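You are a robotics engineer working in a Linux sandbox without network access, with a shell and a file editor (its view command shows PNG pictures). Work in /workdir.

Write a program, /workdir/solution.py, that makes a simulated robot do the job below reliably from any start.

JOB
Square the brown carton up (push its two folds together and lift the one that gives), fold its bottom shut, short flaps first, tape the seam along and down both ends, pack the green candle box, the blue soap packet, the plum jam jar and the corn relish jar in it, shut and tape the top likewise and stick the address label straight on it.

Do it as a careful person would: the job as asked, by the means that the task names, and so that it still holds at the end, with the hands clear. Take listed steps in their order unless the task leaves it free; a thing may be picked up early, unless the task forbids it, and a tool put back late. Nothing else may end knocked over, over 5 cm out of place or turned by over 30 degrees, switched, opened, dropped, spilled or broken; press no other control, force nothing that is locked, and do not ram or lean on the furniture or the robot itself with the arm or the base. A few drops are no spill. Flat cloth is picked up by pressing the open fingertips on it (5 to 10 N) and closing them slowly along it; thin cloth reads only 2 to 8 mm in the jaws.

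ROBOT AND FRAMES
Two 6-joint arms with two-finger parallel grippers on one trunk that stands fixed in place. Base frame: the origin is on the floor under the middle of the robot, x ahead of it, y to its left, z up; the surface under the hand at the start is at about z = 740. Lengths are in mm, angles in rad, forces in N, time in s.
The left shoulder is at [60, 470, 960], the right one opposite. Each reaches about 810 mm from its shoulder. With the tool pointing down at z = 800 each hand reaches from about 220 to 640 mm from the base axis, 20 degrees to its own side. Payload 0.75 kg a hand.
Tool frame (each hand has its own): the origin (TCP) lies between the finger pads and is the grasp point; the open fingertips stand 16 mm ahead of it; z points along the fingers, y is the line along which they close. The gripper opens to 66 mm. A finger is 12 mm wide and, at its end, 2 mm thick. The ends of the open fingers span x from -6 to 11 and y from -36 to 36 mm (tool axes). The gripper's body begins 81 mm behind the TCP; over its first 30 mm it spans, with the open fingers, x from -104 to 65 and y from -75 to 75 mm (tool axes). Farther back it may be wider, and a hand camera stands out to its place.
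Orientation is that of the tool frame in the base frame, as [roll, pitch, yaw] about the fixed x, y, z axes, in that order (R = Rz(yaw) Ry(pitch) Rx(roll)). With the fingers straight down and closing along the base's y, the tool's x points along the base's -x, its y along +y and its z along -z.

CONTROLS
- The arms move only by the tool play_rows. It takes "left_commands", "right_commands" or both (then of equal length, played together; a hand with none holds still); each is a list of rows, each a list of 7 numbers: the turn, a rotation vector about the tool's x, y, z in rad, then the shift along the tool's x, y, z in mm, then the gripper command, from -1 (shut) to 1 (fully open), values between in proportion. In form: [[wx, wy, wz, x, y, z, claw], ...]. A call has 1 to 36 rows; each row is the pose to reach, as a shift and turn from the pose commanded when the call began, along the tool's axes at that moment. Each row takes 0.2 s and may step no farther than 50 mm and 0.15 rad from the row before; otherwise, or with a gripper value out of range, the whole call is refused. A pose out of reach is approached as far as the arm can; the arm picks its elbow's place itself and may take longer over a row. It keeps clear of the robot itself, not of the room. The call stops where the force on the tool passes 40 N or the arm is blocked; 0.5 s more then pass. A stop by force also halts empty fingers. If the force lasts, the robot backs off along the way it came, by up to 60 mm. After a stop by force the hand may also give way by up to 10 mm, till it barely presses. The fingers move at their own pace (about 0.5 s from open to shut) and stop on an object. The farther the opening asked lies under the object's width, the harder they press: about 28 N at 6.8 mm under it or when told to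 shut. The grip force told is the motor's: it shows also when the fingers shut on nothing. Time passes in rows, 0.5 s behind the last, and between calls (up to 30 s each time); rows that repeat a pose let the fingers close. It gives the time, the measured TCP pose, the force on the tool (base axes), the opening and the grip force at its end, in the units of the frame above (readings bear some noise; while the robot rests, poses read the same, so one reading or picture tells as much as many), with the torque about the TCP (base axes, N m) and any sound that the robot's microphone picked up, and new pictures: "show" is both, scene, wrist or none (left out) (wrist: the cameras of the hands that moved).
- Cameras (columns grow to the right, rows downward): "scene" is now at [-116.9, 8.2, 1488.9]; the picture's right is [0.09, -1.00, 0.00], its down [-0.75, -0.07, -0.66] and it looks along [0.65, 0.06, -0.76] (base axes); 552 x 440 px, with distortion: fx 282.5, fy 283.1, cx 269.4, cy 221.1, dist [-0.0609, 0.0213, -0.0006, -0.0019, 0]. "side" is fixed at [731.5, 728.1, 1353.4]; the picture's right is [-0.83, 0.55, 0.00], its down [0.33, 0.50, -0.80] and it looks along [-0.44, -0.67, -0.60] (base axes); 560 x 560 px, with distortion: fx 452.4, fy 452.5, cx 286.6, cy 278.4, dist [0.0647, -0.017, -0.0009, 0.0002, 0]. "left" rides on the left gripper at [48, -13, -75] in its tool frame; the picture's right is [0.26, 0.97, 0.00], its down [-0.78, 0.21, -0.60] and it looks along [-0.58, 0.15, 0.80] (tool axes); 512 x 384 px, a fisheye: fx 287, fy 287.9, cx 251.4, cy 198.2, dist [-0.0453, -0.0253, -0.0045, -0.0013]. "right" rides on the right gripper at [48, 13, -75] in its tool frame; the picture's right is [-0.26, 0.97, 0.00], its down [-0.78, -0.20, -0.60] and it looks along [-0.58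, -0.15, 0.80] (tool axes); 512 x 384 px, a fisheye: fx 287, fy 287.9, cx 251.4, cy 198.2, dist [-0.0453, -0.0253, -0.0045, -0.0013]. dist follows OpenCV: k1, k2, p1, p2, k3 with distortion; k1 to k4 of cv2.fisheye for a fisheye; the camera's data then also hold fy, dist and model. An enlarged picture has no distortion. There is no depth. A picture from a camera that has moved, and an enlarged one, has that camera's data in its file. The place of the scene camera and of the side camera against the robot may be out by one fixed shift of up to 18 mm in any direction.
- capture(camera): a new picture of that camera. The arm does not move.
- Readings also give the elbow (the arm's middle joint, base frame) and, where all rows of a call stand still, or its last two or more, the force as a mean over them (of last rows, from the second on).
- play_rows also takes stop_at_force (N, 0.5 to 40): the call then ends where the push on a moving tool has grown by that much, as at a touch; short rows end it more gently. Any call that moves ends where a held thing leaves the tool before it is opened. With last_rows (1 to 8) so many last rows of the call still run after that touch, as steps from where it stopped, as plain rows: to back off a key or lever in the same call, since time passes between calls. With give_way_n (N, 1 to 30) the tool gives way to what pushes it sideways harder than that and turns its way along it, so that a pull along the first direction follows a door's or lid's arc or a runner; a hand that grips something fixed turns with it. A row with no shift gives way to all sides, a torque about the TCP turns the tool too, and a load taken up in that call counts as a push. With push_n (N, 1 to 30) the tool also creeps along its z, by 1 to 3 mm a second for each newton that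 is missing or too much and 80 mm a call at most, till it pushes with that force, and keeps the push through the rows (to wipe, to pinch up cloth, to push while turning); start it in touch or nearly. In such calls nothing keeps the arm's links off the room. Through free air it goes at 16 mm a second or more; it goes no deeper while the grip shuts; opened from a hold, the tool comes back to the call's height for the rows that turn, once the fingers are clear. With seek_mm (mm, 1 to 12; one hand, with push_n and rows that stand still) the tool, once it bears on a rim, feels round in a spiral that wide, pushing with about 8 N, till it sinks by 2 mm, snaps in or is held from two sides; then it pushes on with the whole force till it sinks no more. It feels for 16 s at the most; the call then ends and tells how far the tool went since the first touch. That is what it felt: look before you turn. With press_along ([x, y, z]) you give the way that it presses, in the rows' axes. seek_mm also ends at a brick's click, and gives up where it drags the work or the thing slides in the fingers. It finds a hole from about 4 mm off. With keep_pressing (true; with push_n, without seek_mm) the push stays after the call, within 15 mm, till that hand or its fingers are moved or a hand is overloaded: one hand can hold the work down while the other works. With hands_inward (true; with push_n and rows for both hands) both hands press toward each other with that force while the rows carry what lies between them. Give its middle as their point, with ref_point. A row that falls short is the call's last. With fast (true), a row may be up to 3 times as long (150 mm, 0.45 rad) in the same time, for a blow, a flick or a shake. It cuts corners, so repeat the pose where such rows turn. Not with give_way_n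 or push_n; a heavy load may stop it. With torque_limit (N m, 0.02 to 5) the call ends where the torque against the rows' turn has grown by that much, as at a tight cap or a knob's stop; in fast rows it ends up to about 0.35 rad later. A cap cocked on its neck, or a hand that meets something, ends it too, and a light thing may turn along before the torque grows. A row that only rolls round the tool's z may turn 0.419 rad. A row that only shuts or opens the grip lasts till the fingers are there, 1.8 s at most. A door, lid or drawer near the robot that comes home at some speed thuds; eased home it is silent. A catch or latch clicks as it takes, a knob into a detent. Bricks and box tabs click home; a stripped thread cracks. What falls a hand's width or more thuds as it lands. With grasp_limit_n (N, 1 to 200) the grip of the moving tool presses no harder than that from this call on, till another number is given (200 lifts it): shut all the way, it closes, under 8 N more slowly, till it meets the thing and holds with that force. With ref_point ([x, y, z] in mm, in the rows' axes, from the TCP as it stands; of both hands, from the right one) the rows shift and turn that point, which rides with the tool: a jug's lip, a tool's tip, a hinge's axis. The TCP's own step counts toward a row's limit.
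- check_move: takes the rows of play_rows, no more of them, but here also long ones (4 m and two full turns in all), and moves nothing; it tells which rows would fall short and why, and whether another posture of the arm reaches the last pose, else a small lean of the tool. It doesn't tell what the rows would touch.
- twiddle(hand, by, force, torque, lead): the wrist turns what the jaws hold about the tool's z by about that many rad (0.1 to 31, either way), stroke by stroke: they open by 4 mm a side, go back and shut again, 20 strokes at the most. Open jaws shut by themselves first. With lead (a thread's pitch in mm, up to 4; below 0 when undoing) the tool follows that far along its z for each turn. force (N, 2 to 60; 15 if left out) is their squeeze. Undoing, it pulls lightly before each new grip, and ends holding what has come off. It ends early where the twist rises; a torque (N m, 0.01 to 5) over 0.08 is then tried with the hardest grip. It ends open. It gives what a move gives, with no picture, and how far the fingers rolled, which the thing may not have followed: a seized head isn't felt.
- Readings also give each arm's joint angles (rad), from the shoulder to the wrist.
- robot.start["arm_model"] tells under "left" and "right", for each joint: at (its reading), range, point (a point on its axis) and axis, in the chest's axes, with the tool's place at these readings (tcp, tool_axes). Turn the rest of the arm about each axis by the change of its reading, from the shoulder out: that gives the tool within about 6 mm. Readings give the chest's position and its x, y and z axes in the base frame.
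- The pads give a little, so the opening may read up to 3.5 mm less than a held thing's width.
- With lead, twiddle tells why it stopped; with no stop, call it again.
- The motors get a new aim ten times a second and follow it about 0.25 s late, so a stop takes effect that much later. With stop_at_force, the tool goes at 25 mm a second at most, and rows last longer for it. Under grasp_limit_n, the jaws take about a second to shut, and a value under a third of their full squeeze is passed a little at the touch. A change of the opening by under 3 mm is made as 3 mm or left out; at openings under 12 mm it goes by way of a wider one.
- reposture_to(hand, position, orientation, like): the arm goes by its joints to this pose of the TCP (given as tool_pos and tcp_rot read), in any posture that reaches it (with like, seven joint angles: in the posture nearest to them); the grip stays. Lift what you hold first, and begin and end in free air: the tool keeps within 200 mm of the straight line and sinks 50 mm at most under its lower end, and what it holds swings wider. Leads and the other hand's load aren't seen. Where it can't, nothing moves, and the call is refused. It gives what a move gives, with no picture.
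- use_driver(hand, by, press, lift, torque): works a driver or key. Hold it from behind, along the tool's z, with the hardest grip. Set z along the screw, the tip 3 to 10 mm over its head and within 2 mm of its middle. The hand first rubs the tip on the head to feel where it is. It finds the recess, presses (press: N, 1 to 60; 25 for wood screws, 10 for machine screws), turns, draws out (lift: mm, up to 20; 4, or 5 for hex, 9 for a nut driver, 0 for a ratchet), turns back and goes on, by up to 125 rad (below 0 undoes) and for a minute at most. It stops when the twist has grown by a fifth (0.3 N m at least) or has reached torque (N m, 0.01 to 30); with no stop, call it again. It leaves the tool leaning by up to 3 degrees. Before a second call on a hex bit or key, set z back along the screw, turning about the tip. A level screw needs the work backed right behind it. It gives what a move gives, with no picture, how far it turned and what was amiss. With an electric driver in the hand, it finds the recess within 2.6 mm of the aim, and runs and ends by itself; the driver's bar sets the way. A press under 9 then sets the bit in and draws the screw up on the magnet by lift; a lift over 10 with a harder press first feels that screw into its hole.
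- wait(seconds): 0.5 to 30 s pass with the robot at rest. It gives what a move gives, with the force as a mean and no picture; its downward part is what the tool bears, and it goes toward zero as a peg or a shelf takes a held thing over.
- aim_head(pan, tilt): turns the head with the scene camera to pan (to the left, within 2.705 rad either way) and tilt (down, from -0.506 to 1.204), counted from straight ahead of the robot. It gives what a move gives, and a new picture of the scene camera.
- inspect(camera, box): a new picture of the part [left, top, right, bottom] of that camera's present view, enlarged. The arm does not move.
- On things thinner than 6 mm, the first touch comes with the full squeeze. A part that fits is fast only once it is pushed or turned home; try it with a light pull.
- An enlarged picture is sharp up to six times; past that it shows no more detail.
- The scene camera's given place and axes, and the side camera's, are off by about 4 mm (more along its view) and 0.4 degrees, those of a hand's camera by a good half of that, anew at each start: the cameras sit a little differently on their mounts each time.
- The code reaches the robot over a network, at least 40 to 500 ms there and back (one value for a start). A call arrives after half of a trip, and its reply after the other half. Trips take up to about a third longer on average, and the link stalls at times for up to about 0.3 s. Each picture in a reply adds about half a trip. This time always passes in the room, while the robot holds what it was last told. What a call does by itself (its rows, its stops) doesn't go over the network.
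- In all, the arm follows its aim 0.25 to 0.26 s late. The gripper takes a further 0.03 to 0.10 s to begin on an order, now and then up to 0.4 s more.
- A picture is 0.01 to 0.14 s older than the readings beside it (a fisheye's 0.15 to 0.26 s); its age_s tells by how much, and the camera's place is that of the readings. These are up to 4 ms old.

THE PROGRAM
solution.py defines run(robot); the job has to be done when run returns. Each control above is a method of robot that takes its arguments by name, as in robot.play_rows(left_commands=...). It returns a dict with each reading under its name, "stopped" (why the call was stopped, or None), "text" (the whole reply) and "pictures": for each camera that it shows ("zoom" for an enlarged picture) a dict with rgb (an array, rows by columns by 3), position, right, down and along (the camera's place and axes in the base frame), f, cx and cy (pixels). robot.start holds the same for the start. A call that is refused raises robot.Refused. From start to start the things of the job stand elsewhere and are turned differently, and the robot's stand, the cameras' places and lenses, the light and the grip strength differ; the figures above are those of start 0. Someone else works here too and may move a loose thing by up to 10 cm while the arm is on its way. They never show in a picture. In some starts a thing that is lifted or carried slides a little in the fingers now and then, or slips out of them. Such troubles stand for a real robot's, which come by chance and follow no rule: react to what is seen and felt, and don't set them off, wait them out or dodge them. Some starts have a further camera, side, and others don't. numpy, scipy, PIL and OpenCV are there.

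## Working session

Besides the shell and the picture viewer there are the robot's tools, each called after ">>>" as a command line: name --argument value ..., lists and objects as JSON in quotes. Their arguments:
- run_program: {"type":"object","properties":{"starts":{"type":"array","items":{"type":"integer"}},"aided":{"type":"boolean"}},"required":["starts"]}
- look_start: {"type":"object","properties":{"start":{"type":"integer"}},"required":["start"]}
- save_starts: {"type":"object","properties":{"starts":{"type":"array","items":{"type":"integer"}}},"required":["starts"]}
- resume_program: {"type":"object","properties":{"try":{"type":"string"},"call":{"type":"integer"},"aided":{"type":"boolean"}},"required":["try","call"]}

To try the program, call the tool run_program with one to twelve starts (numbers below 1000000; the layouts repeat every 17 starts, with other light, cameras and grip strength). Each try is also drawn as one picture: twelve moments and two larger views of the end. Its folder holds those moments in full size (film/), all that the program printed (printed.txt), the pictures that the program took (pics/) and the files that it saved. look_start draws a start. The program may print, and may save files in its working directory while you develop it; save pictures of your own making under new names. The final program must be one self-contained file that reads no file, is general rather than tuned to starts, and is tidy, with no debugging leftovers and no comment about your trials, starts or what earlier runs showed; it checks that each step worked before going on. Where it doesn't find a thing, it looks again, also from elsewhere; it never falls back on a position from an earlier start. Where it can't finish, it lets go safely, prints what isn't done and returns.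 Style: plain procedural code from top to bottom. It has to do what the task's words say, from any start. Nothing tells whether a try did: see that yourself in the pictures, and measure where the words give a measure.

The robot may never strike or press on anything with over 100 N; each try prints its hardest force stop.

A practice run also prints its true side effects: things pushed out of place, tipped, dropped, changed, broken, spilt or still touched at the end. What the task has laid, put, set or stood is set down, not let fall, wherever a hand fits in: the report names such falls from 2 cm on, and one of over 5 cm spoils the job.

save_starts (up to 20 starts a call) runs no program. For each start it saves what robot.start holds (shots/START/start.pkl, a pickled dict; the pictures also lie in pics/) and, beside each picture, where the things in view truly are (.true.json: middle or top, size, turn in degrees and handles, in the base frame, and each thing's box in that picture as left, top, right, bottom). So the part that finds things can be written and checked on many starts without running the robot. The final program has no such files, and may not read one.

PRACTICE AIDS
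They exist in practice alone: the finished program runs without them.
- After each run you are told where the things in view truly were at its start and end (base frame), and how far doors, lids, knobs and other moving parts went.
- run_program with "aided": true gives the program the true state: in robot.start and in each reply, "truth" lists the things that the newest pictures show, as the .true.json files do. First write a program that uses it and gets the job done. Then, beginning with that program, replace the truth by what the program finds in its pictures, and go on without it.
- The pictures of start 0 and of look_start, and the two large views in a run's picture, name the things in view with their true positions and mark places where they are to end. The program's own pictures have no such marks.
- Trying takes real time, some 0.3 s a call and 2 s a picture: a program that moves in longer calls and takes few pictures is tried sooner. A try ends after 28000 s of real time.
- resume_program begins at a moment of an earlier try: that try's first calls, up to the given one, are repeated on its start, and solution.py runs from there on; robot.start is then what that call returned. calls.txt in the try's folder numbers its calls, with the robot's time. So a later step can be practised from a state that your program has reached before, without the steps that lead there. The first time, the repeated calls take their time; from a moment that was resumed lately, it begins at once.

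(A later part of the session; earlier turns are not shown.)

View /workdir/tmp/m.png

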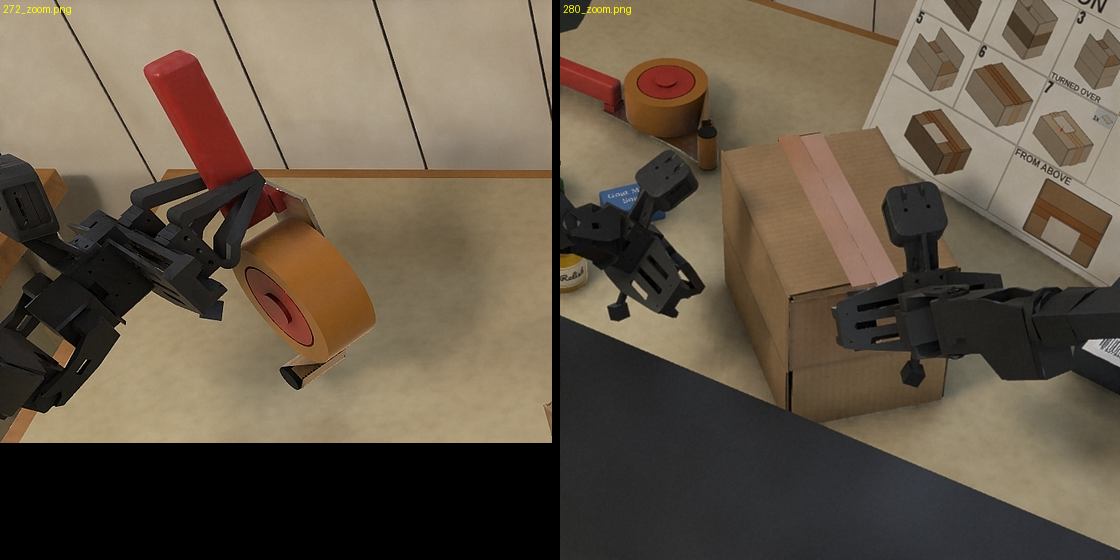

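```bash
cd /workdir; grep roller runs/061_start3/printed.txt | cut -c1-130; echo; grep -B7 -A2 snap runs/05[89]*/printed.txt runs/060*/printed.txt | cut -c17-170 | grep -v "^$" | head -40
```

```text
   hold [ 1.5 -8.4 -9.3] [8.3 0.5 6.8] tilt 90 true roller [124.   -3.7  15.7]
over roller [124.   -3.7  15.7] lag [ 0.1 -0.1 -0.4] gap 23.0 []
(105, 12, 50) roller [104.9  -1.8  14.9] lag [ 1.6 -0.9  1.8] gap 23.0 []
(105, 8, 50) roller [105.5  -2.7  12.3] lag [ 2.2 -0.3  3.2] gap 22.6 []
(105, 4, 50) roller [106.   -2.4   8.5] lag [2.8 0.4 3.3] gap 22.2 []
(105, 0, 50) roller [105.4  -3.    5.1] lag [ 2.3 -0.3  3.8] gap 21.8 []
(105, -4, 50) roller [103.8  -3.8   3.6] lag [ 2.3 -0.   5.2] gap 21.8 ['heard: rip']
(118, -2, 50) roller [113.6  -1.4   3.2] lag [-0.8 -0.3  2.7] gap 21.8 []
(135, 4, 45) roller [135.   -0.7   3. ] lag [ 0.1 -0.5 -1.1] gap 21.8 []
(155, 0, 35) roller [155.6   1.   -1.7] lag [ 0.6 -0.  -1.6] gap 21.8 []
(155, -10, 10) roller [154.3  -0.7 -11.7] lag [-0.8 -1.6 -1.7] gap 21.8 []
   hold [ 1.6 -8.9 -3.1] [10.3 -2.   5.2] tilt 87 true roller [145.3  -1.9   0.4]
wall roller [145.3  -1.9   0.4] lag [-0.8 -1.6 -1.7] gap 21.8 []
(140, -12, 10) roller [138.9  -0.9 -15.5] lag [-0.9 -1.2 -4.2] gap 21.8 []
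(135, -12, 10) roller [137.2  -1.6 -15. ] lag [ 2.2 -1.1 -3. ] gap 21.8 ['heard: snap, rip']
(130, -12, 10) roller [136.8  -2.5 -16.4] lag [ 6.5  0.1 -3.6] gap 21.8 []
(125, -12, 10) roller [135.3  -2.7 -17.3] lag [ 9.7  0.7 -3.8] gap 21.8 ['heard: rip']
(120, -12, 10) roller [131.5  -3.  -18.3] lag [10.6  0.8 -3.9] gap 22.2 []
(115, -12, 10) roller [127.1  -2.9 -18.9] lag [11.   1.1 -4.1] gap 23.0 []
(115, -22, 10) roller [126.   -3.3 -24.5] lag [9.5 1.  1.5] gap 23.4 ['heard: rip']
(115, -32, 10) roller [125.6  -3.  -36. ] lag [9.1 1.1 0. ] gap 23.4 []
(115, -42, 10) roller [124.5  -1.9 -47.2] lag [ 7.9  0.6 -0.9] gap 23.8 []
(115, -52, 10) roller [124.4  -3.3 -55.3] lag [ 7.9 -0.6  0.7] gap 23.8 []
(115, -62, 10) roller [124.6  -4.3 -64.9] lag [ 8.1 -1.7  1.1] gap 23.8 []
(115, -72, 10) roller [124.5  -4.1 -75.1] lag [ 8.  -1.   1.1] gap 23.8 []
(115, -82, 10) roller [124.   -3.  -84.9] lag [ 7.5 -0.3  1.3] gap 23.8 []
   hold [  2.2 -11.9 -10.1] [10.  -8.2  8.3] tilt 88 true roller [ 135.     7.8 -106. ]
down roller [124.   -3.  -84.9] lag [ 7.5 -0.3  1.3] gap 23.8 []
(125, -70, 25) roller [123.6   1.  -75.5] lag [-1.2 -0.8 -5.8] gap 23.8 []
(128, -70, 35) roller [127.2   0.1 -74.4] lag [-0.4 -0.7 -4.9] gap 23.8 []
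(128, -70, 45) roller [128.9  -1.1 -73.4] lag [ 1.4 -1.1 -3.7] gap 23.8 []
(128, -70, 55) roller [137.9  -4.  -69.1] lag [ 8.7 -1.4  1.4] gap 23.8 []
(160, -70, 55) roller [158.9   0.2 -73.7] lag [-0.1 -1.3 -4.3] gap 23.4 []

printed.txt-   hold [ 0.6 -3.2 17.4] [ 4.3 22.6  1.5] tilt 99 roller [ 86.8 -23.8  14.7]
printed.txt-down l t=322.9 p=[ 505.6  139.1 1029.1] e=[ 1.5  0.7 16.5] ae=6.4 F=[ 0.2 -0.2  7.1] gap=28.1/24.0
printed.txt-down r t=322.9 p=[301.2 -96.4 945.7] e=[ 2.3  4.9 12. ] ae=1.6 F=[-0.5 -0.6 14.8] gap=65.9/0.0
printed.txt-away TRUTH c=[258.0, -1.0, 876.0] yaw=-133.0 tilt=90 z=[826.0, 927.0]  bbf=90 bw=92 fbf=90 lbf=91 lw=88 rbf=92 rtf=-0 rw=88
printed.txt-   hold [ -0.5   2.7 -16.2] [17.3 -7.  -5.9] tilt 96 roller [259.7 -26.3 -86.9]
printed.txt-away l t=325.3 p=[ 531.2  162.9 1040.4] e=[-0.1 -1.4 23.2] ae=2.2 F=[-0.9  0.1 -3.5] gap=25.4/24.0
printed.txt-away r t=325.3 p=[301.1 -96.2 945.7] e=[ 2.2  5.1 12. ] ae=1.6 F=[ 0.2 -0.3 14.4] gap=65.9/0.1
printed.txt:     ['heard: snap']
printed.txt-b55 TRUTH c=[258.0, -1.0, 876.0] yaw=-133.0 tilt=90 z=[826.0, 927.0]  bbf=90 bw=92 fbf=90 lbf=91 lw=88 rbf=92 rtf=-0 rw=88
printed.txt-   hold [ -0.5   2.6 -16.7] [ 18.1 -10.2  -6.2] tilt 89 roller [159.4   1.4 -60.7]
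printed.txt-   hold [  1.8 -10.   -4.8] [8.3 3.6 7.5] tilt 89 true roller [138.8  -0.1  -9.8]
printed.txt-(128, -6, 42) roller [134.4   0.1  -5.9] lag [4.3 1.1 1.9] gap 21.8 []
printed.txt-   hold [  2.  -10.7  -5.8] [8.7 3.1 8.5] tilt 89 true roller [140.3   0.9 -34.1]
printed.txt-(128, -30, 42) roller [133.7  -1.6 -28.5] lag [3.  0.6 3.9] gap 22.2 []
printed.txt-   hold [  2.  -10.7  -5.4] [8.3 3.  8.4] tilt 89 true roller [139.1  -0.6 -57.6]
printed.txt-(128, -55, 42) roller [133.   -3.2 -52.5] lag [ 2.5 -0.8  4.6] gap 22.2 []
printed.txt-   hold [  1.9 -10.3  -5.4] [7.6 4.6 8.6] tilt 89 true roller [139.9  -0.7 -56.5]
printed.txt:(128, -55, 52) roller [133.9  -2.4 -54.1] lag [ 3.5 -1.1  2.4] gap 22.2 ['heard: snap']
printed.txt-   hold [  2.  -10.6  -6.3] [5.1 4.8 9.1] tilt 90 true roller [147.9  -0.7 -49.3]
printed.txt-(128, -55, 62) roller [138.3  -4.3 -49.9] lag [ 7.9 -0.6  5.9] gap 22.6 []
```

```bash
cd /workdir && ls && wc -l *.py
```

```text
core.py
dev.py
dry.py
lib2.py
mk.py
model.py
old
pics
runs
shots
solution.py
stages.txt
start0
tmp
vis.py
work1.py
work2.py
work3.py
   493 core.py
   126 dev.py
    53 dry.py
   324 lib2.py
    17 mk.py
    57 model.py
  1314 solution.py
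    26 vis.py
   358 work1.py
   130 work2.py
   148 work3.py
  3046 total
```

```bash
cd /workdir && cat core.py
```

```text
"""Make up a carton, pack it, tape it shut and label it.

Lengths are in mm and angles in degrees; only joint angles are in rad.
A key is what a hand is to reach: (position, axes, opening of the jaws).
"""
import cv2
import numpy as np
from scipy.spatial.transform import Rotation

HANDS = ('left', 'right')
SIDE = {'left': 1.0, 'right': -1.0}
X, Y, Z = np.eye(3)
TABLE = 740.0
OPEN = 66.0
LIMITS = np.array([[-3.0, 3.0], [-1.78, 1.19], [0.07, 3.07],
                   [-3.0, 3.0], [-1.80, 2.16], [-3.0, 3.0]])
ELBOW = np.array([59.55, 0.0, 300.0])
UPPER_ARM, FOREARM, HAND = np.linalg.norm(ELBOW), 300.0, 199.7
CRANK = np.arctan2(ELBOW[0], ELBOW[2])
STIFFNESS = np.array([150, 265, 265, 60, 90, 22])  # N m per rad

LINK = {}   # the robot and its last reply
ARM = {}    # for each hand: its aim, its command and what it carries
WORLD = {}  # what has been seen


class Trouble(Exception):
    """A step did not work."""


# ---------------------------------------------------------------- geometry

def sind(a):
    return np.sin(np.radians(a))


def cosd(a):
    return np.cos(np.radians(a))


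def unit(v):
    return np.asarray(v, float) / np.linalg.norm(v)


def turn(axis, degrees):
    return Rotation.from_rotvec(unit(axis) * np.radians(degrees)).as_matrix()


def about_z(rad):
    c, s = np.cos(rad), np.sin(rad)
    return np.array([[c, -s, 0], [s, c, 0], [0, 0, 1.0]])


def about_y(rad):
    c, s = np.cos(rad), np.sin(rad)
    return np.array([[c, 0, s], [0, 1.0, 0], [-s, 0, c]])


def rotvec(R):
    return Rotation.from_matrix(R).as_rotvec()


def angle_between(A, B):
    return np.degrees(np.arccos(np.clip((np.trace(A.T @ B) - 1) / 2, -1, 1)))


def wrap(degrees, period=360):
    return (degrees + period / 2) % period - period / 2


def heading(yaw):
    return np.array([cosd(yaw), sind(yaw), 0.0])


def yaw_of(v):
    return np.degrees(np.arctan2(v[1], v[0]))


def axes(z, y):
    """Tool axes with the fingers along z, closing as nearly as can be along y."""
    z = unit(z)
    y = unit(y - z * (y @ z))
    return np.column_stack([np.cross(y, z), y, z])


def leaning(toward, lean, flip=1):
    """Fingers down, tips leaning one way and side by side; flip=1 turns the camera that way."""
    return axes(toward * sind(lean) - Z * cosd(lean), flip * np.cross(toward, Z))


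def tips_at(point, R, opening, finger=0):
    """The key that puts one fingertip (finger=1 or -1, along y) or their middle at a point."""
    return point - R @ [2, finger * (opening / 2 + 1), 16], R, opening


def shifted(key, shift, opening=None):
    return key[0] + shift, key[1], key[2] if opening is None else opening


def blend(a, b, t):
    R = a[1] @ Rotation.from_rotvec(rotvec(a[1].T @ b[1]) * t).as_matrix()
    return a[0] + (b[0] - a[0]) * t, R, b[2]


def divide(paths, step, bend):
    """Cut paths that are played together into steps of at most that length and angle."""
    out = {h: [] for h in paths}
    for i in range(1, len(next(iter(paths.values())))):
        size = max(max(np.linalg.norm(p[i][0] - p[i - 1][0]) / step,
                       angle_between(p[i][1], p[i - 1][1]) / bend) for p in paths.values())
        n = max(1, int(np.ceil(size - 1e-6)))
        for h, p in paths.items():
            out[h] += [blend(p[i - 1], p[i], (j + 1) / n) for j in range(n)]
    return out


# -------------------------------------------------------------- kinematics

def shoulder(hand):
    return np.array([60.0, 470.0 * SIDE[hand], 960.0])


def forward(hand, q):
    s = -SIDE[hand]
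    waist = about_z(s * q[0])
    fore = waist @ about_y(q[1] + q[2])
    R = fore @ about_z(s * q[3]) @ about_y(q[4]) @ about_z(s * q[5])
    return shoulder(hand) + waist @ about_y(q[1]) @ ELBOW + FOREARM * fore[:, 2] + HAND * R[:, 2], R


def joint_margin(q):
    return min((q - LIMITS[:, 0]).min(), (LIMITS[:, 1] - q).min())


def postures(hand, position, R):
    """The joint angles, within their ranges, that give this pose."""
    s = -SIDE[hand]
    w = position - HAND * R[:, 2] - shoulder(hand)
    d = np.linalg.norm(w)
    if not 60 < d < UPPER_ARM + FOREARM - 1:
        return []
    waist = np.arctan2(w[1], w[0])
    pitch = np.arctan2(np.hypot(w[0], w[1]), w[2])
    upper = pitch - CRANK - np.arccos((UPPER_ARM**2 + d * d - FOREARM**2) / (2 * UPPER_ARM * d))
    fore = pitch + np.arccos((FOREARM**2 + d * d - UPPER_ARM**2) / (2 * FOREARM * d))
    M = (about_z(waist) @ about_y(fore)).T @ R
    found = [np.array([s * waist, upper, fore - upper, s * np.arctan2(k * M[1, 2], k * M[0, 2]),
                       k * np.arccos(np.clip(M[2, 2], -1, 1)),
                       s * np.arctan2(k * M[2, 1], -k * M[2, 0])]) for k in (1, -1)]
    return [q for q in found if joint_margin(q) > 0]


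def inverse(hand, position, R, near):
    return min(postures(hand, position, R), key=lambda q: np.abs(q - near).sum(), default=None)


def levers(hand, q):
    """How many metres the TCP moves for a radian of each joint."""
    return np.array([forward(hand, q + d)[0] for d in np.eye(6) / 1000]) - forward(hand, q)[0]


def softness(q):
    """How far each joint trails its command through friction, and how far it sags."""
    reach = UPPER_ARM * np.sin(q[1] + CRANK) + FOREARM * np.sin(q[1] + q[2])
    return (np.array([4, 11 + 0.021 * reach, 9.5, 4, 6, 4]) / 1000,
            np.array([0, 0.07 * (reach - 235), 0, 0, 3, 0]) / 1000)


# ---------------------------------------------------------------- readings

def joints(hand):
    return np.delete(np.array(LINK['reply'][hand + '_joint angles'], float), 2)


def pose(hand):
    reply = LINK['reply']
    return (np.array(reply[hand + '_tool_pos'], float),
            Rotation.from_euler('xyz', reply[hand + '_tcp_rot']).as_matrix())


def gap(hand):
    return LINK['reply'][hand + '_finger_gap']


def aim(hand):
    return ARM[hand]['aim']


def lag(hand, direction):
    """How far the hand stays behind its aim: a measure of how hard it presses."""
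    return (aim(hand)[0] - pose(hand)[0]) @ direction


def give(hand, direction):
    """How many mm the hand gives way to a newton."""
    return 1000 * np.sum((levers(hand, ARM[hand]['q']) @ direction)**2 / STIFFNESS)


def read_posture(hand):
    q = inverse(hand, *pose(hand), joints(hand))
    return joints(hand) if q is None else q


# ------------------------------------------------------------------ motion

def adopt(hand):
    """Take the measured pose for the commanded one, as the robot does after a stop."""
    arm, q = ARM[hand], read_posture(hand)
    friction, sag = softness(q)
    arm.update(command=pose(hand), aim=(*pose(hand), arm['aim'][2]), q=q, target=q + arm['bias'],
               slack=np.clip((sag - arm['bias']) / friction, -1, 1))


def connect(robot):
    LINK.update(robot=robot, reply=robot.start)
    for hand in HANDS:
        ARM[hand] = {'aim': (None, None, OPEN), 'bias': np.zeros(6), 'load': None, 'force': None}
        adopt(hand)


def commands_for(hand, keys):
    """Commands that lead the soft joints through the keys, and the arm's state after them."""
    arm = dict(ARM[hand])
    out = [(*arm['command'], arm['aim'][2])]
    for position, R, opening in keys:
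        q = inverse(hand, position, R, arm['q'])
        if q is None or np.abs(q - arm['q']).max() > 0.7:
            raise Trouble(f'the {hand} hand cannot reach {position.round()}')
        target = q + arm['bias']
        slack = np.clip(arm['slack'] + (target - arm['target']) / 0.001, -1, 1)
        arm.update(q=q, target=target, slack=slack, aim=(position, R, opening))
        friction, sag = softness(q)
        push = 0 if arm['force'] is None else levers(hand, q) @ arm['force'] / STIFFNESS
        out.append((*forward(hand, target + friction * slack - sag + push), opening))
    return out, arm


def play(keys, step=25.0, bend=6.0, **options):
    """Move through {hand: [key, ...]}, by at most step mm and bend degrees a row."""
    count = max(len(k) for k in keys.values())
    wanted = divide({h: [aim(h), *k, *[k[-1]] * (count - len(k))] for h, k in keys.items()},
                    step, bend)
    planned = {h: commands_for(h, k) for h, k in wanted.items()}
    path = divide({h: p[0] for h, p in planned.items()}, 49.0, 8.45)
    total = len(next(iter(path.values())))
    size = int(np.ceil(total / np.ceil(total / 36)))
    ARM.update({h: p[1] for h, p in planned.items()})
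    for first in range(0, total, size):
        rows = {}
        for h in path:
            p0, R0 = ARM[h]['command']
            part = path[h][first:first + size]
            rows[h + '_commands'] = [[*map(float, (*rotvec(R0.T @ R), *R0.T @ (p - p0))),
                                      float(np.clip(w / 33 - 1, -1, 1))] for p, R, w in part]
            ARM[h]['command'] = part[-1][:2]
        reply = LINK['reply'] = LINK['robot'].play_rows(**rows, **options)
        LINK['heard'] = LINK.get('heard', '') + ''.join(
            line for line in reply['text'].split('\n') if 'heard' in line)
        short = [h for h in path if h + ' hand out of reach' in reply['text']]
        for h in path if reply['stopped'] else short:
            adopt(h)
        if short:
            raise Trouble(f'the {short[0]} hand fell short')
        if reply['stopped']:
            if 'held thing' not in reply['stopped'] or any(ARM[h]['load'] is not None for h in path):
                raise Trouble(reply['stopped'])
            row = first + int(reply['stopped'].split('row ')[1].split()[0].strip(':')) - 1
            return play({h: k[row * len(k) // total:] for h, k in wanted.items()},
                        step, bend, **options)


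def move(hand, *keys, **options):
    play({hand: keys}, **options)


def nudge(hand, shift, opening=None, **options):
    move(hand, shifted(aim(hand), shift, opening), **options)


def withdraw(hand, distance, **options):
    nudge(hand, -distance * aim(hand)[1][:, 2], **options)


def jaws(hand, opening, **options):
    move(hand, *[shifted(aim(hand), 0, opening)] * 3, **options)


def settle(*hands, rounds=3):
    """Correct the joints until the hands stand where they are aimed."""
    for _ in range(rounds):
        off = [h for h in hands if np.linalg.norm(pose(h)[0] - aim(h)[0]) > 1.2
               or angle_between(pose(h)[1], aim(h)[1]) > 1.2]
        if not off:
            return
        for h in off:
            error = ARM[h]['q'] - read_posture(h)
            error[np.abs(error) < 0.0015] = 0
            ARM[h]['bias'] = np.clip(ARM[h]['bias'] + 0.8 * error, -0.04, 0.04)
        play({h: [aim(h)] for h in off})


def feel(directions, reach, step=3.0, press=3.5):
    """Step along {hand: direction} until each hand trails by press mm more than it did."""
    least = {h: lag(h, d) for h, d in directions.items()}
    for _ in range(int(reach / step)):
        play({h: [shifted(aim(h), step * d)] for h, d in directions.items()})
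        least = {h: min(least[h], lag(h, d)) for h, d in directions.items()}
        directions = {h: d for h, d in directions.items() if lag(h, d) - least[h] < press}
        if not directions:
            return
    raise Trouble(f'the {min(directions)} hand felt nothing')


def bear_down(hand, force, most=25):
    """Lower or raise the aim until the hand presses with that many newtons; return the change."""
    change = 0
    for _ in range(3):
        step = np.clip(change + force * give(hand, Z) - lag(hand, -Z), -most, most) - change
        if abs(step) < 2:
            break
        nudge(hand, -step * Z, step=5)
        change += step
    return -change * Z


# ---------------------------------------------------------------- planning

def block(centre, size, R=np.eye(3)):
    return np.asarray(centre, float), np.asarray(size, float) / 2, R


ROOM = {'table': block([500, 0, TABLE - 100], [2000, 3000, 200]),
        'stand': block([-20, 0, 790], [400, 1400, 130])}


def hand_balls(opening):
    """Balls (x, y, z, radius) that stand for the hand, in tool axes."""
    finger = ((-3, 2, 13, 3), (8, 2, 13, 3), (-5, 4, 0, 6), (9, 4, 0, 6), (-10, 7, -20, 8),
              (11, 7, -20, 8), (-17, 13, -42, 10), (13, 13, -42, 10), (0, 12, -62, 16))
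    balls = [(x, s * (opening / 2 + y), z, r) for s in (1, -1) for x, y, z, r in finger]
    balls += [(x, s * y, -87, 14) for s in (1, -1) for x in (-10, 10) for y in (12, 37, 62)]
    balls += [(49, 0, -75, 16), (-45, 0, -110, 15), (-76, 0, -103, 25), (-100, 0, -103, 25),
              (0, 0, -122, 33), (0, 0, -160, 33), (0, 0, -200, 33)]
    return np.array(balls, float)


def arm_balls(hand, Q, opening):
    """Centres and radii of the balls that stand for the arm and its load in the postures Q."""
    Q, s = np.atleast_2d(Q), -SIDE[hand]
    upper = Rotation.from_euler('ZY', np.c_[s * Q[:, 0], Q[:, 1]])
    fore = Rotation.from_euler('ZY', np.c_[s * Q[:, 0], Q[:, 1] + Q[:, 2]])
    R = (fore * Rotation.from_euler('ZYZ', np.c_[s * Q[:, 3], Q[:, 4], s * Q[:, 5]])).as_matrix()
    elbow = (shoulder(hand) + upper.apply(ELBOW))[:, None]
    wrist = elbow + fore.apply(FOREARM * Z)[:, None]
    balls = hand_balls(opening)
    if ARM[hand]['load'] is not None:
        balls = np.vstack([balls, ARM[hand]['load']])
    t = np.arange(1, 7)[None, :, None] / 6
    centres = [wrist + np.einsum('nij,mj->nmi', R, balls[:, :3] + HAND * Z),
               wrist + (elbow - wrist) * t, elbow + (shoulder(hand) - elbow) * t[:, :3]]
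    return np.concatenate(centres, 1), np.r_[balls[:, 3], 40, 40, 28, 28, 30, 40, 35, 35, 35]


def clearances(hand, Q, opening, skip=()):
    """For each thing, how far the arm keeps from it in each of the postures Q."""
    centres, radii = arm_balls(hand, Q, opening)
    out = {}
    for name, (centre, half, R) in {**ROOM, **WORLD['blocks']}.items():
        if name not in skip:
            d = np.abs((centres - centre) @ R) - half
            outside = np.linalg.norm(np.maximum(d, 0), axis=2)
            out[name] = (outside + np.minimum(d.max(2), 0) - radii).min(1)
    if 'arm' not in skip:
        other = HANDS[hand == 'left']
        theirs, their_radii = arm_balls(other, ARM[other]['q'], aim(other)[2])
        d = np.linalg.norm(centres[:, :, None] - theirs, axis=3) - radii[:, None] - their_radii
        out['arm'] = d.min((1, 2)) - 10
    return out


def clearance(hand, Q, opening, skip=()):
    return np.min(list(clearances(hand, Q, opening, skip).values()), 0)


def trace(hand, keys, q):
    """The postures along the keys from q on, or None where the arm cannot follow."""
    out = [q]
    for position, R, _ in divide({hand: keys}, 30, 7)[hand]:
        q = inverse(hand, position, R, out[-1])
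        if q is None or np.abs(q - out[-1]).max() > 0.6:
            return None
        out.append(q)
    return np.array(out)


def choose(hand, options, skip=('carton', 'arm'), held=False):
    """Of some lists of keys, the number of the one with most to spare, and its first posture.

    With held, the arm has to begin in the kind of posture that it has now.
    """
    found = []
    for i, keys in enumerate(options):
        for q in postures(hand, *keys[0][:2]):
            change = np.abs(q - ARM[hand]['q'])
            Q = None if held and change[3:].max() > 1.5 else trace(hand, keys, q)
            if Q is None:
                continue
            room = clearances(hand, Q, max(k[2] for k in keys), skip)
            room['table'] = room['table'] + 15
            room = np.min(list(room.values()))
            spare = min(0.2, *map(joint_margin, Q))
            bent = min(0.35, np.abs(Q[:, 4]).min(), 1.5 * (Q[:, 2].min() - CRANK))
            found.append((50 * spare + 30 * bent + min(room, 15) - 0.25 * change.sum() - 0.1 * i, i, q))
    if not found:
        raise Trouble(f'the {hand} hand cannot reach {options[0][0][0].round()}')
    return max(found, key=lambda f: f[0])[1:]


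def room_along(hand, keys, thing):
    """How far the arm keeps from a thing along the keys."""
    Q = trace(hand, keys, choose(hand, [keys])[1])
    return clearances(hand, Q, max(k[2] for k in keys))[thing].min()


def free_way(hand, goal, opening):
    """Postures that lead round the things to the goal posture."""
    start, rng, best = ARM[hand]['q'], np.random.default_rng(0), None
    room_start, room_goal = clearance(hand, [start, goal], opening) - 2
    for i in range(500):
        spread = min(0.5, 0.1 + i / 300) * np.array([0.7, 0.6, 0.7, 1, 1, 1])
        vias = [np.clip(start + (goal - start) * t + rng.normal([0, -0.15, 0, 0, 0, 0], spread),
                        LIMITS[:, 0] + 0.1, LIMITS[:, 1] - 0.1)
                for t in ([], [0.5], [0.1, 0.9])[min(i, 1 + i % 2)]]
        nodes = [start, *vias, goal]
        path = np.vstack([np.linspace(a, b, int(np.abs(b - a).max() / 0.07) + 2)[1:]
                          for a, b in zip(nodes, nodes[1:])])
        need = np.minimum(25, np.minimum(room_start + 60 * np.abs(path - start).max(1),
                                         room_goal + 60 * np.abs(path - goal).max(1)))
        lack = max(0, (need - clearance(hand, path, opening)).max())
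        twist = np.abs(np.diff(path[:, 3]))[np.abs(path[1:, 4]) < 0.2].sum()
        cost = len(path) + 20 * lack + 8 * twist
        if best is None or cost < best[0]:
            best = cost, lack, path
        if best[1] == 0 and (i == 0 or i > 40):
            break
    if best[1] > 15:
        raise Trouble(f'no free way for the {hand} hand')
    return best[2]


def travel(hand, goal, opening, step=48):
    """Go round the things to the goal posture."""
    ARM[hand]['bias'] = np.zeros(6)
    for _ in range(3):
        path = free_way(hand, goal, max(opening, aim(hand)[2]))
        try:
            move(hand, *[(*forward(hand, q), opening) for q in path], step=step, bend=8)
        except Trouble as trouble:
            if 'fell short' not in str(trouble):
                raise
        if np.abs(joints(hand) - goal).max() < 0.3:
            return
        ARM[hand]['q'] = read_posture(hand)
    raise Trouble(f'the {hand} arm does not take the posture')


def approach(options, look, skip=('carton', 'arm')):
    """Bring each hand to the start of its best list of keys, look again, and return the lists.

    options gives each hand a function that makes the lists from what was last seen.
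    """
    for _ in range(4):
        picked = {}
        for hand, make in options.items():
            lists = make()
            picked[hand], q = choose(hand, lists, skip)
            travel(hand, q, lists[picked[hand]][0][2])
        look()
        keys = {hand: make()[picked[hand]] for hand, make in options.items()}
        if all(np.linalg.norm(k[0][0] - aim(h)[0]) < 18 for h, k in keys.items()):
            play({h: k[:1] for h, k in keys.items()})
            settle(*keys)
            return keys
    raise Trouble('the work does not stay put')


def park(*hands):
    """Stand clear of the work and of the head camera's view."""
    for hand in hands:
        out = heading(15 * SIDE[hand])
        position = shoulder(hand) + 260 * out + 130 * Z
        q = max(postures(hand, position, leaning(out, 0, -1)), key=joint_margin)
        travel(hand, q, aim(hand)[2])
```

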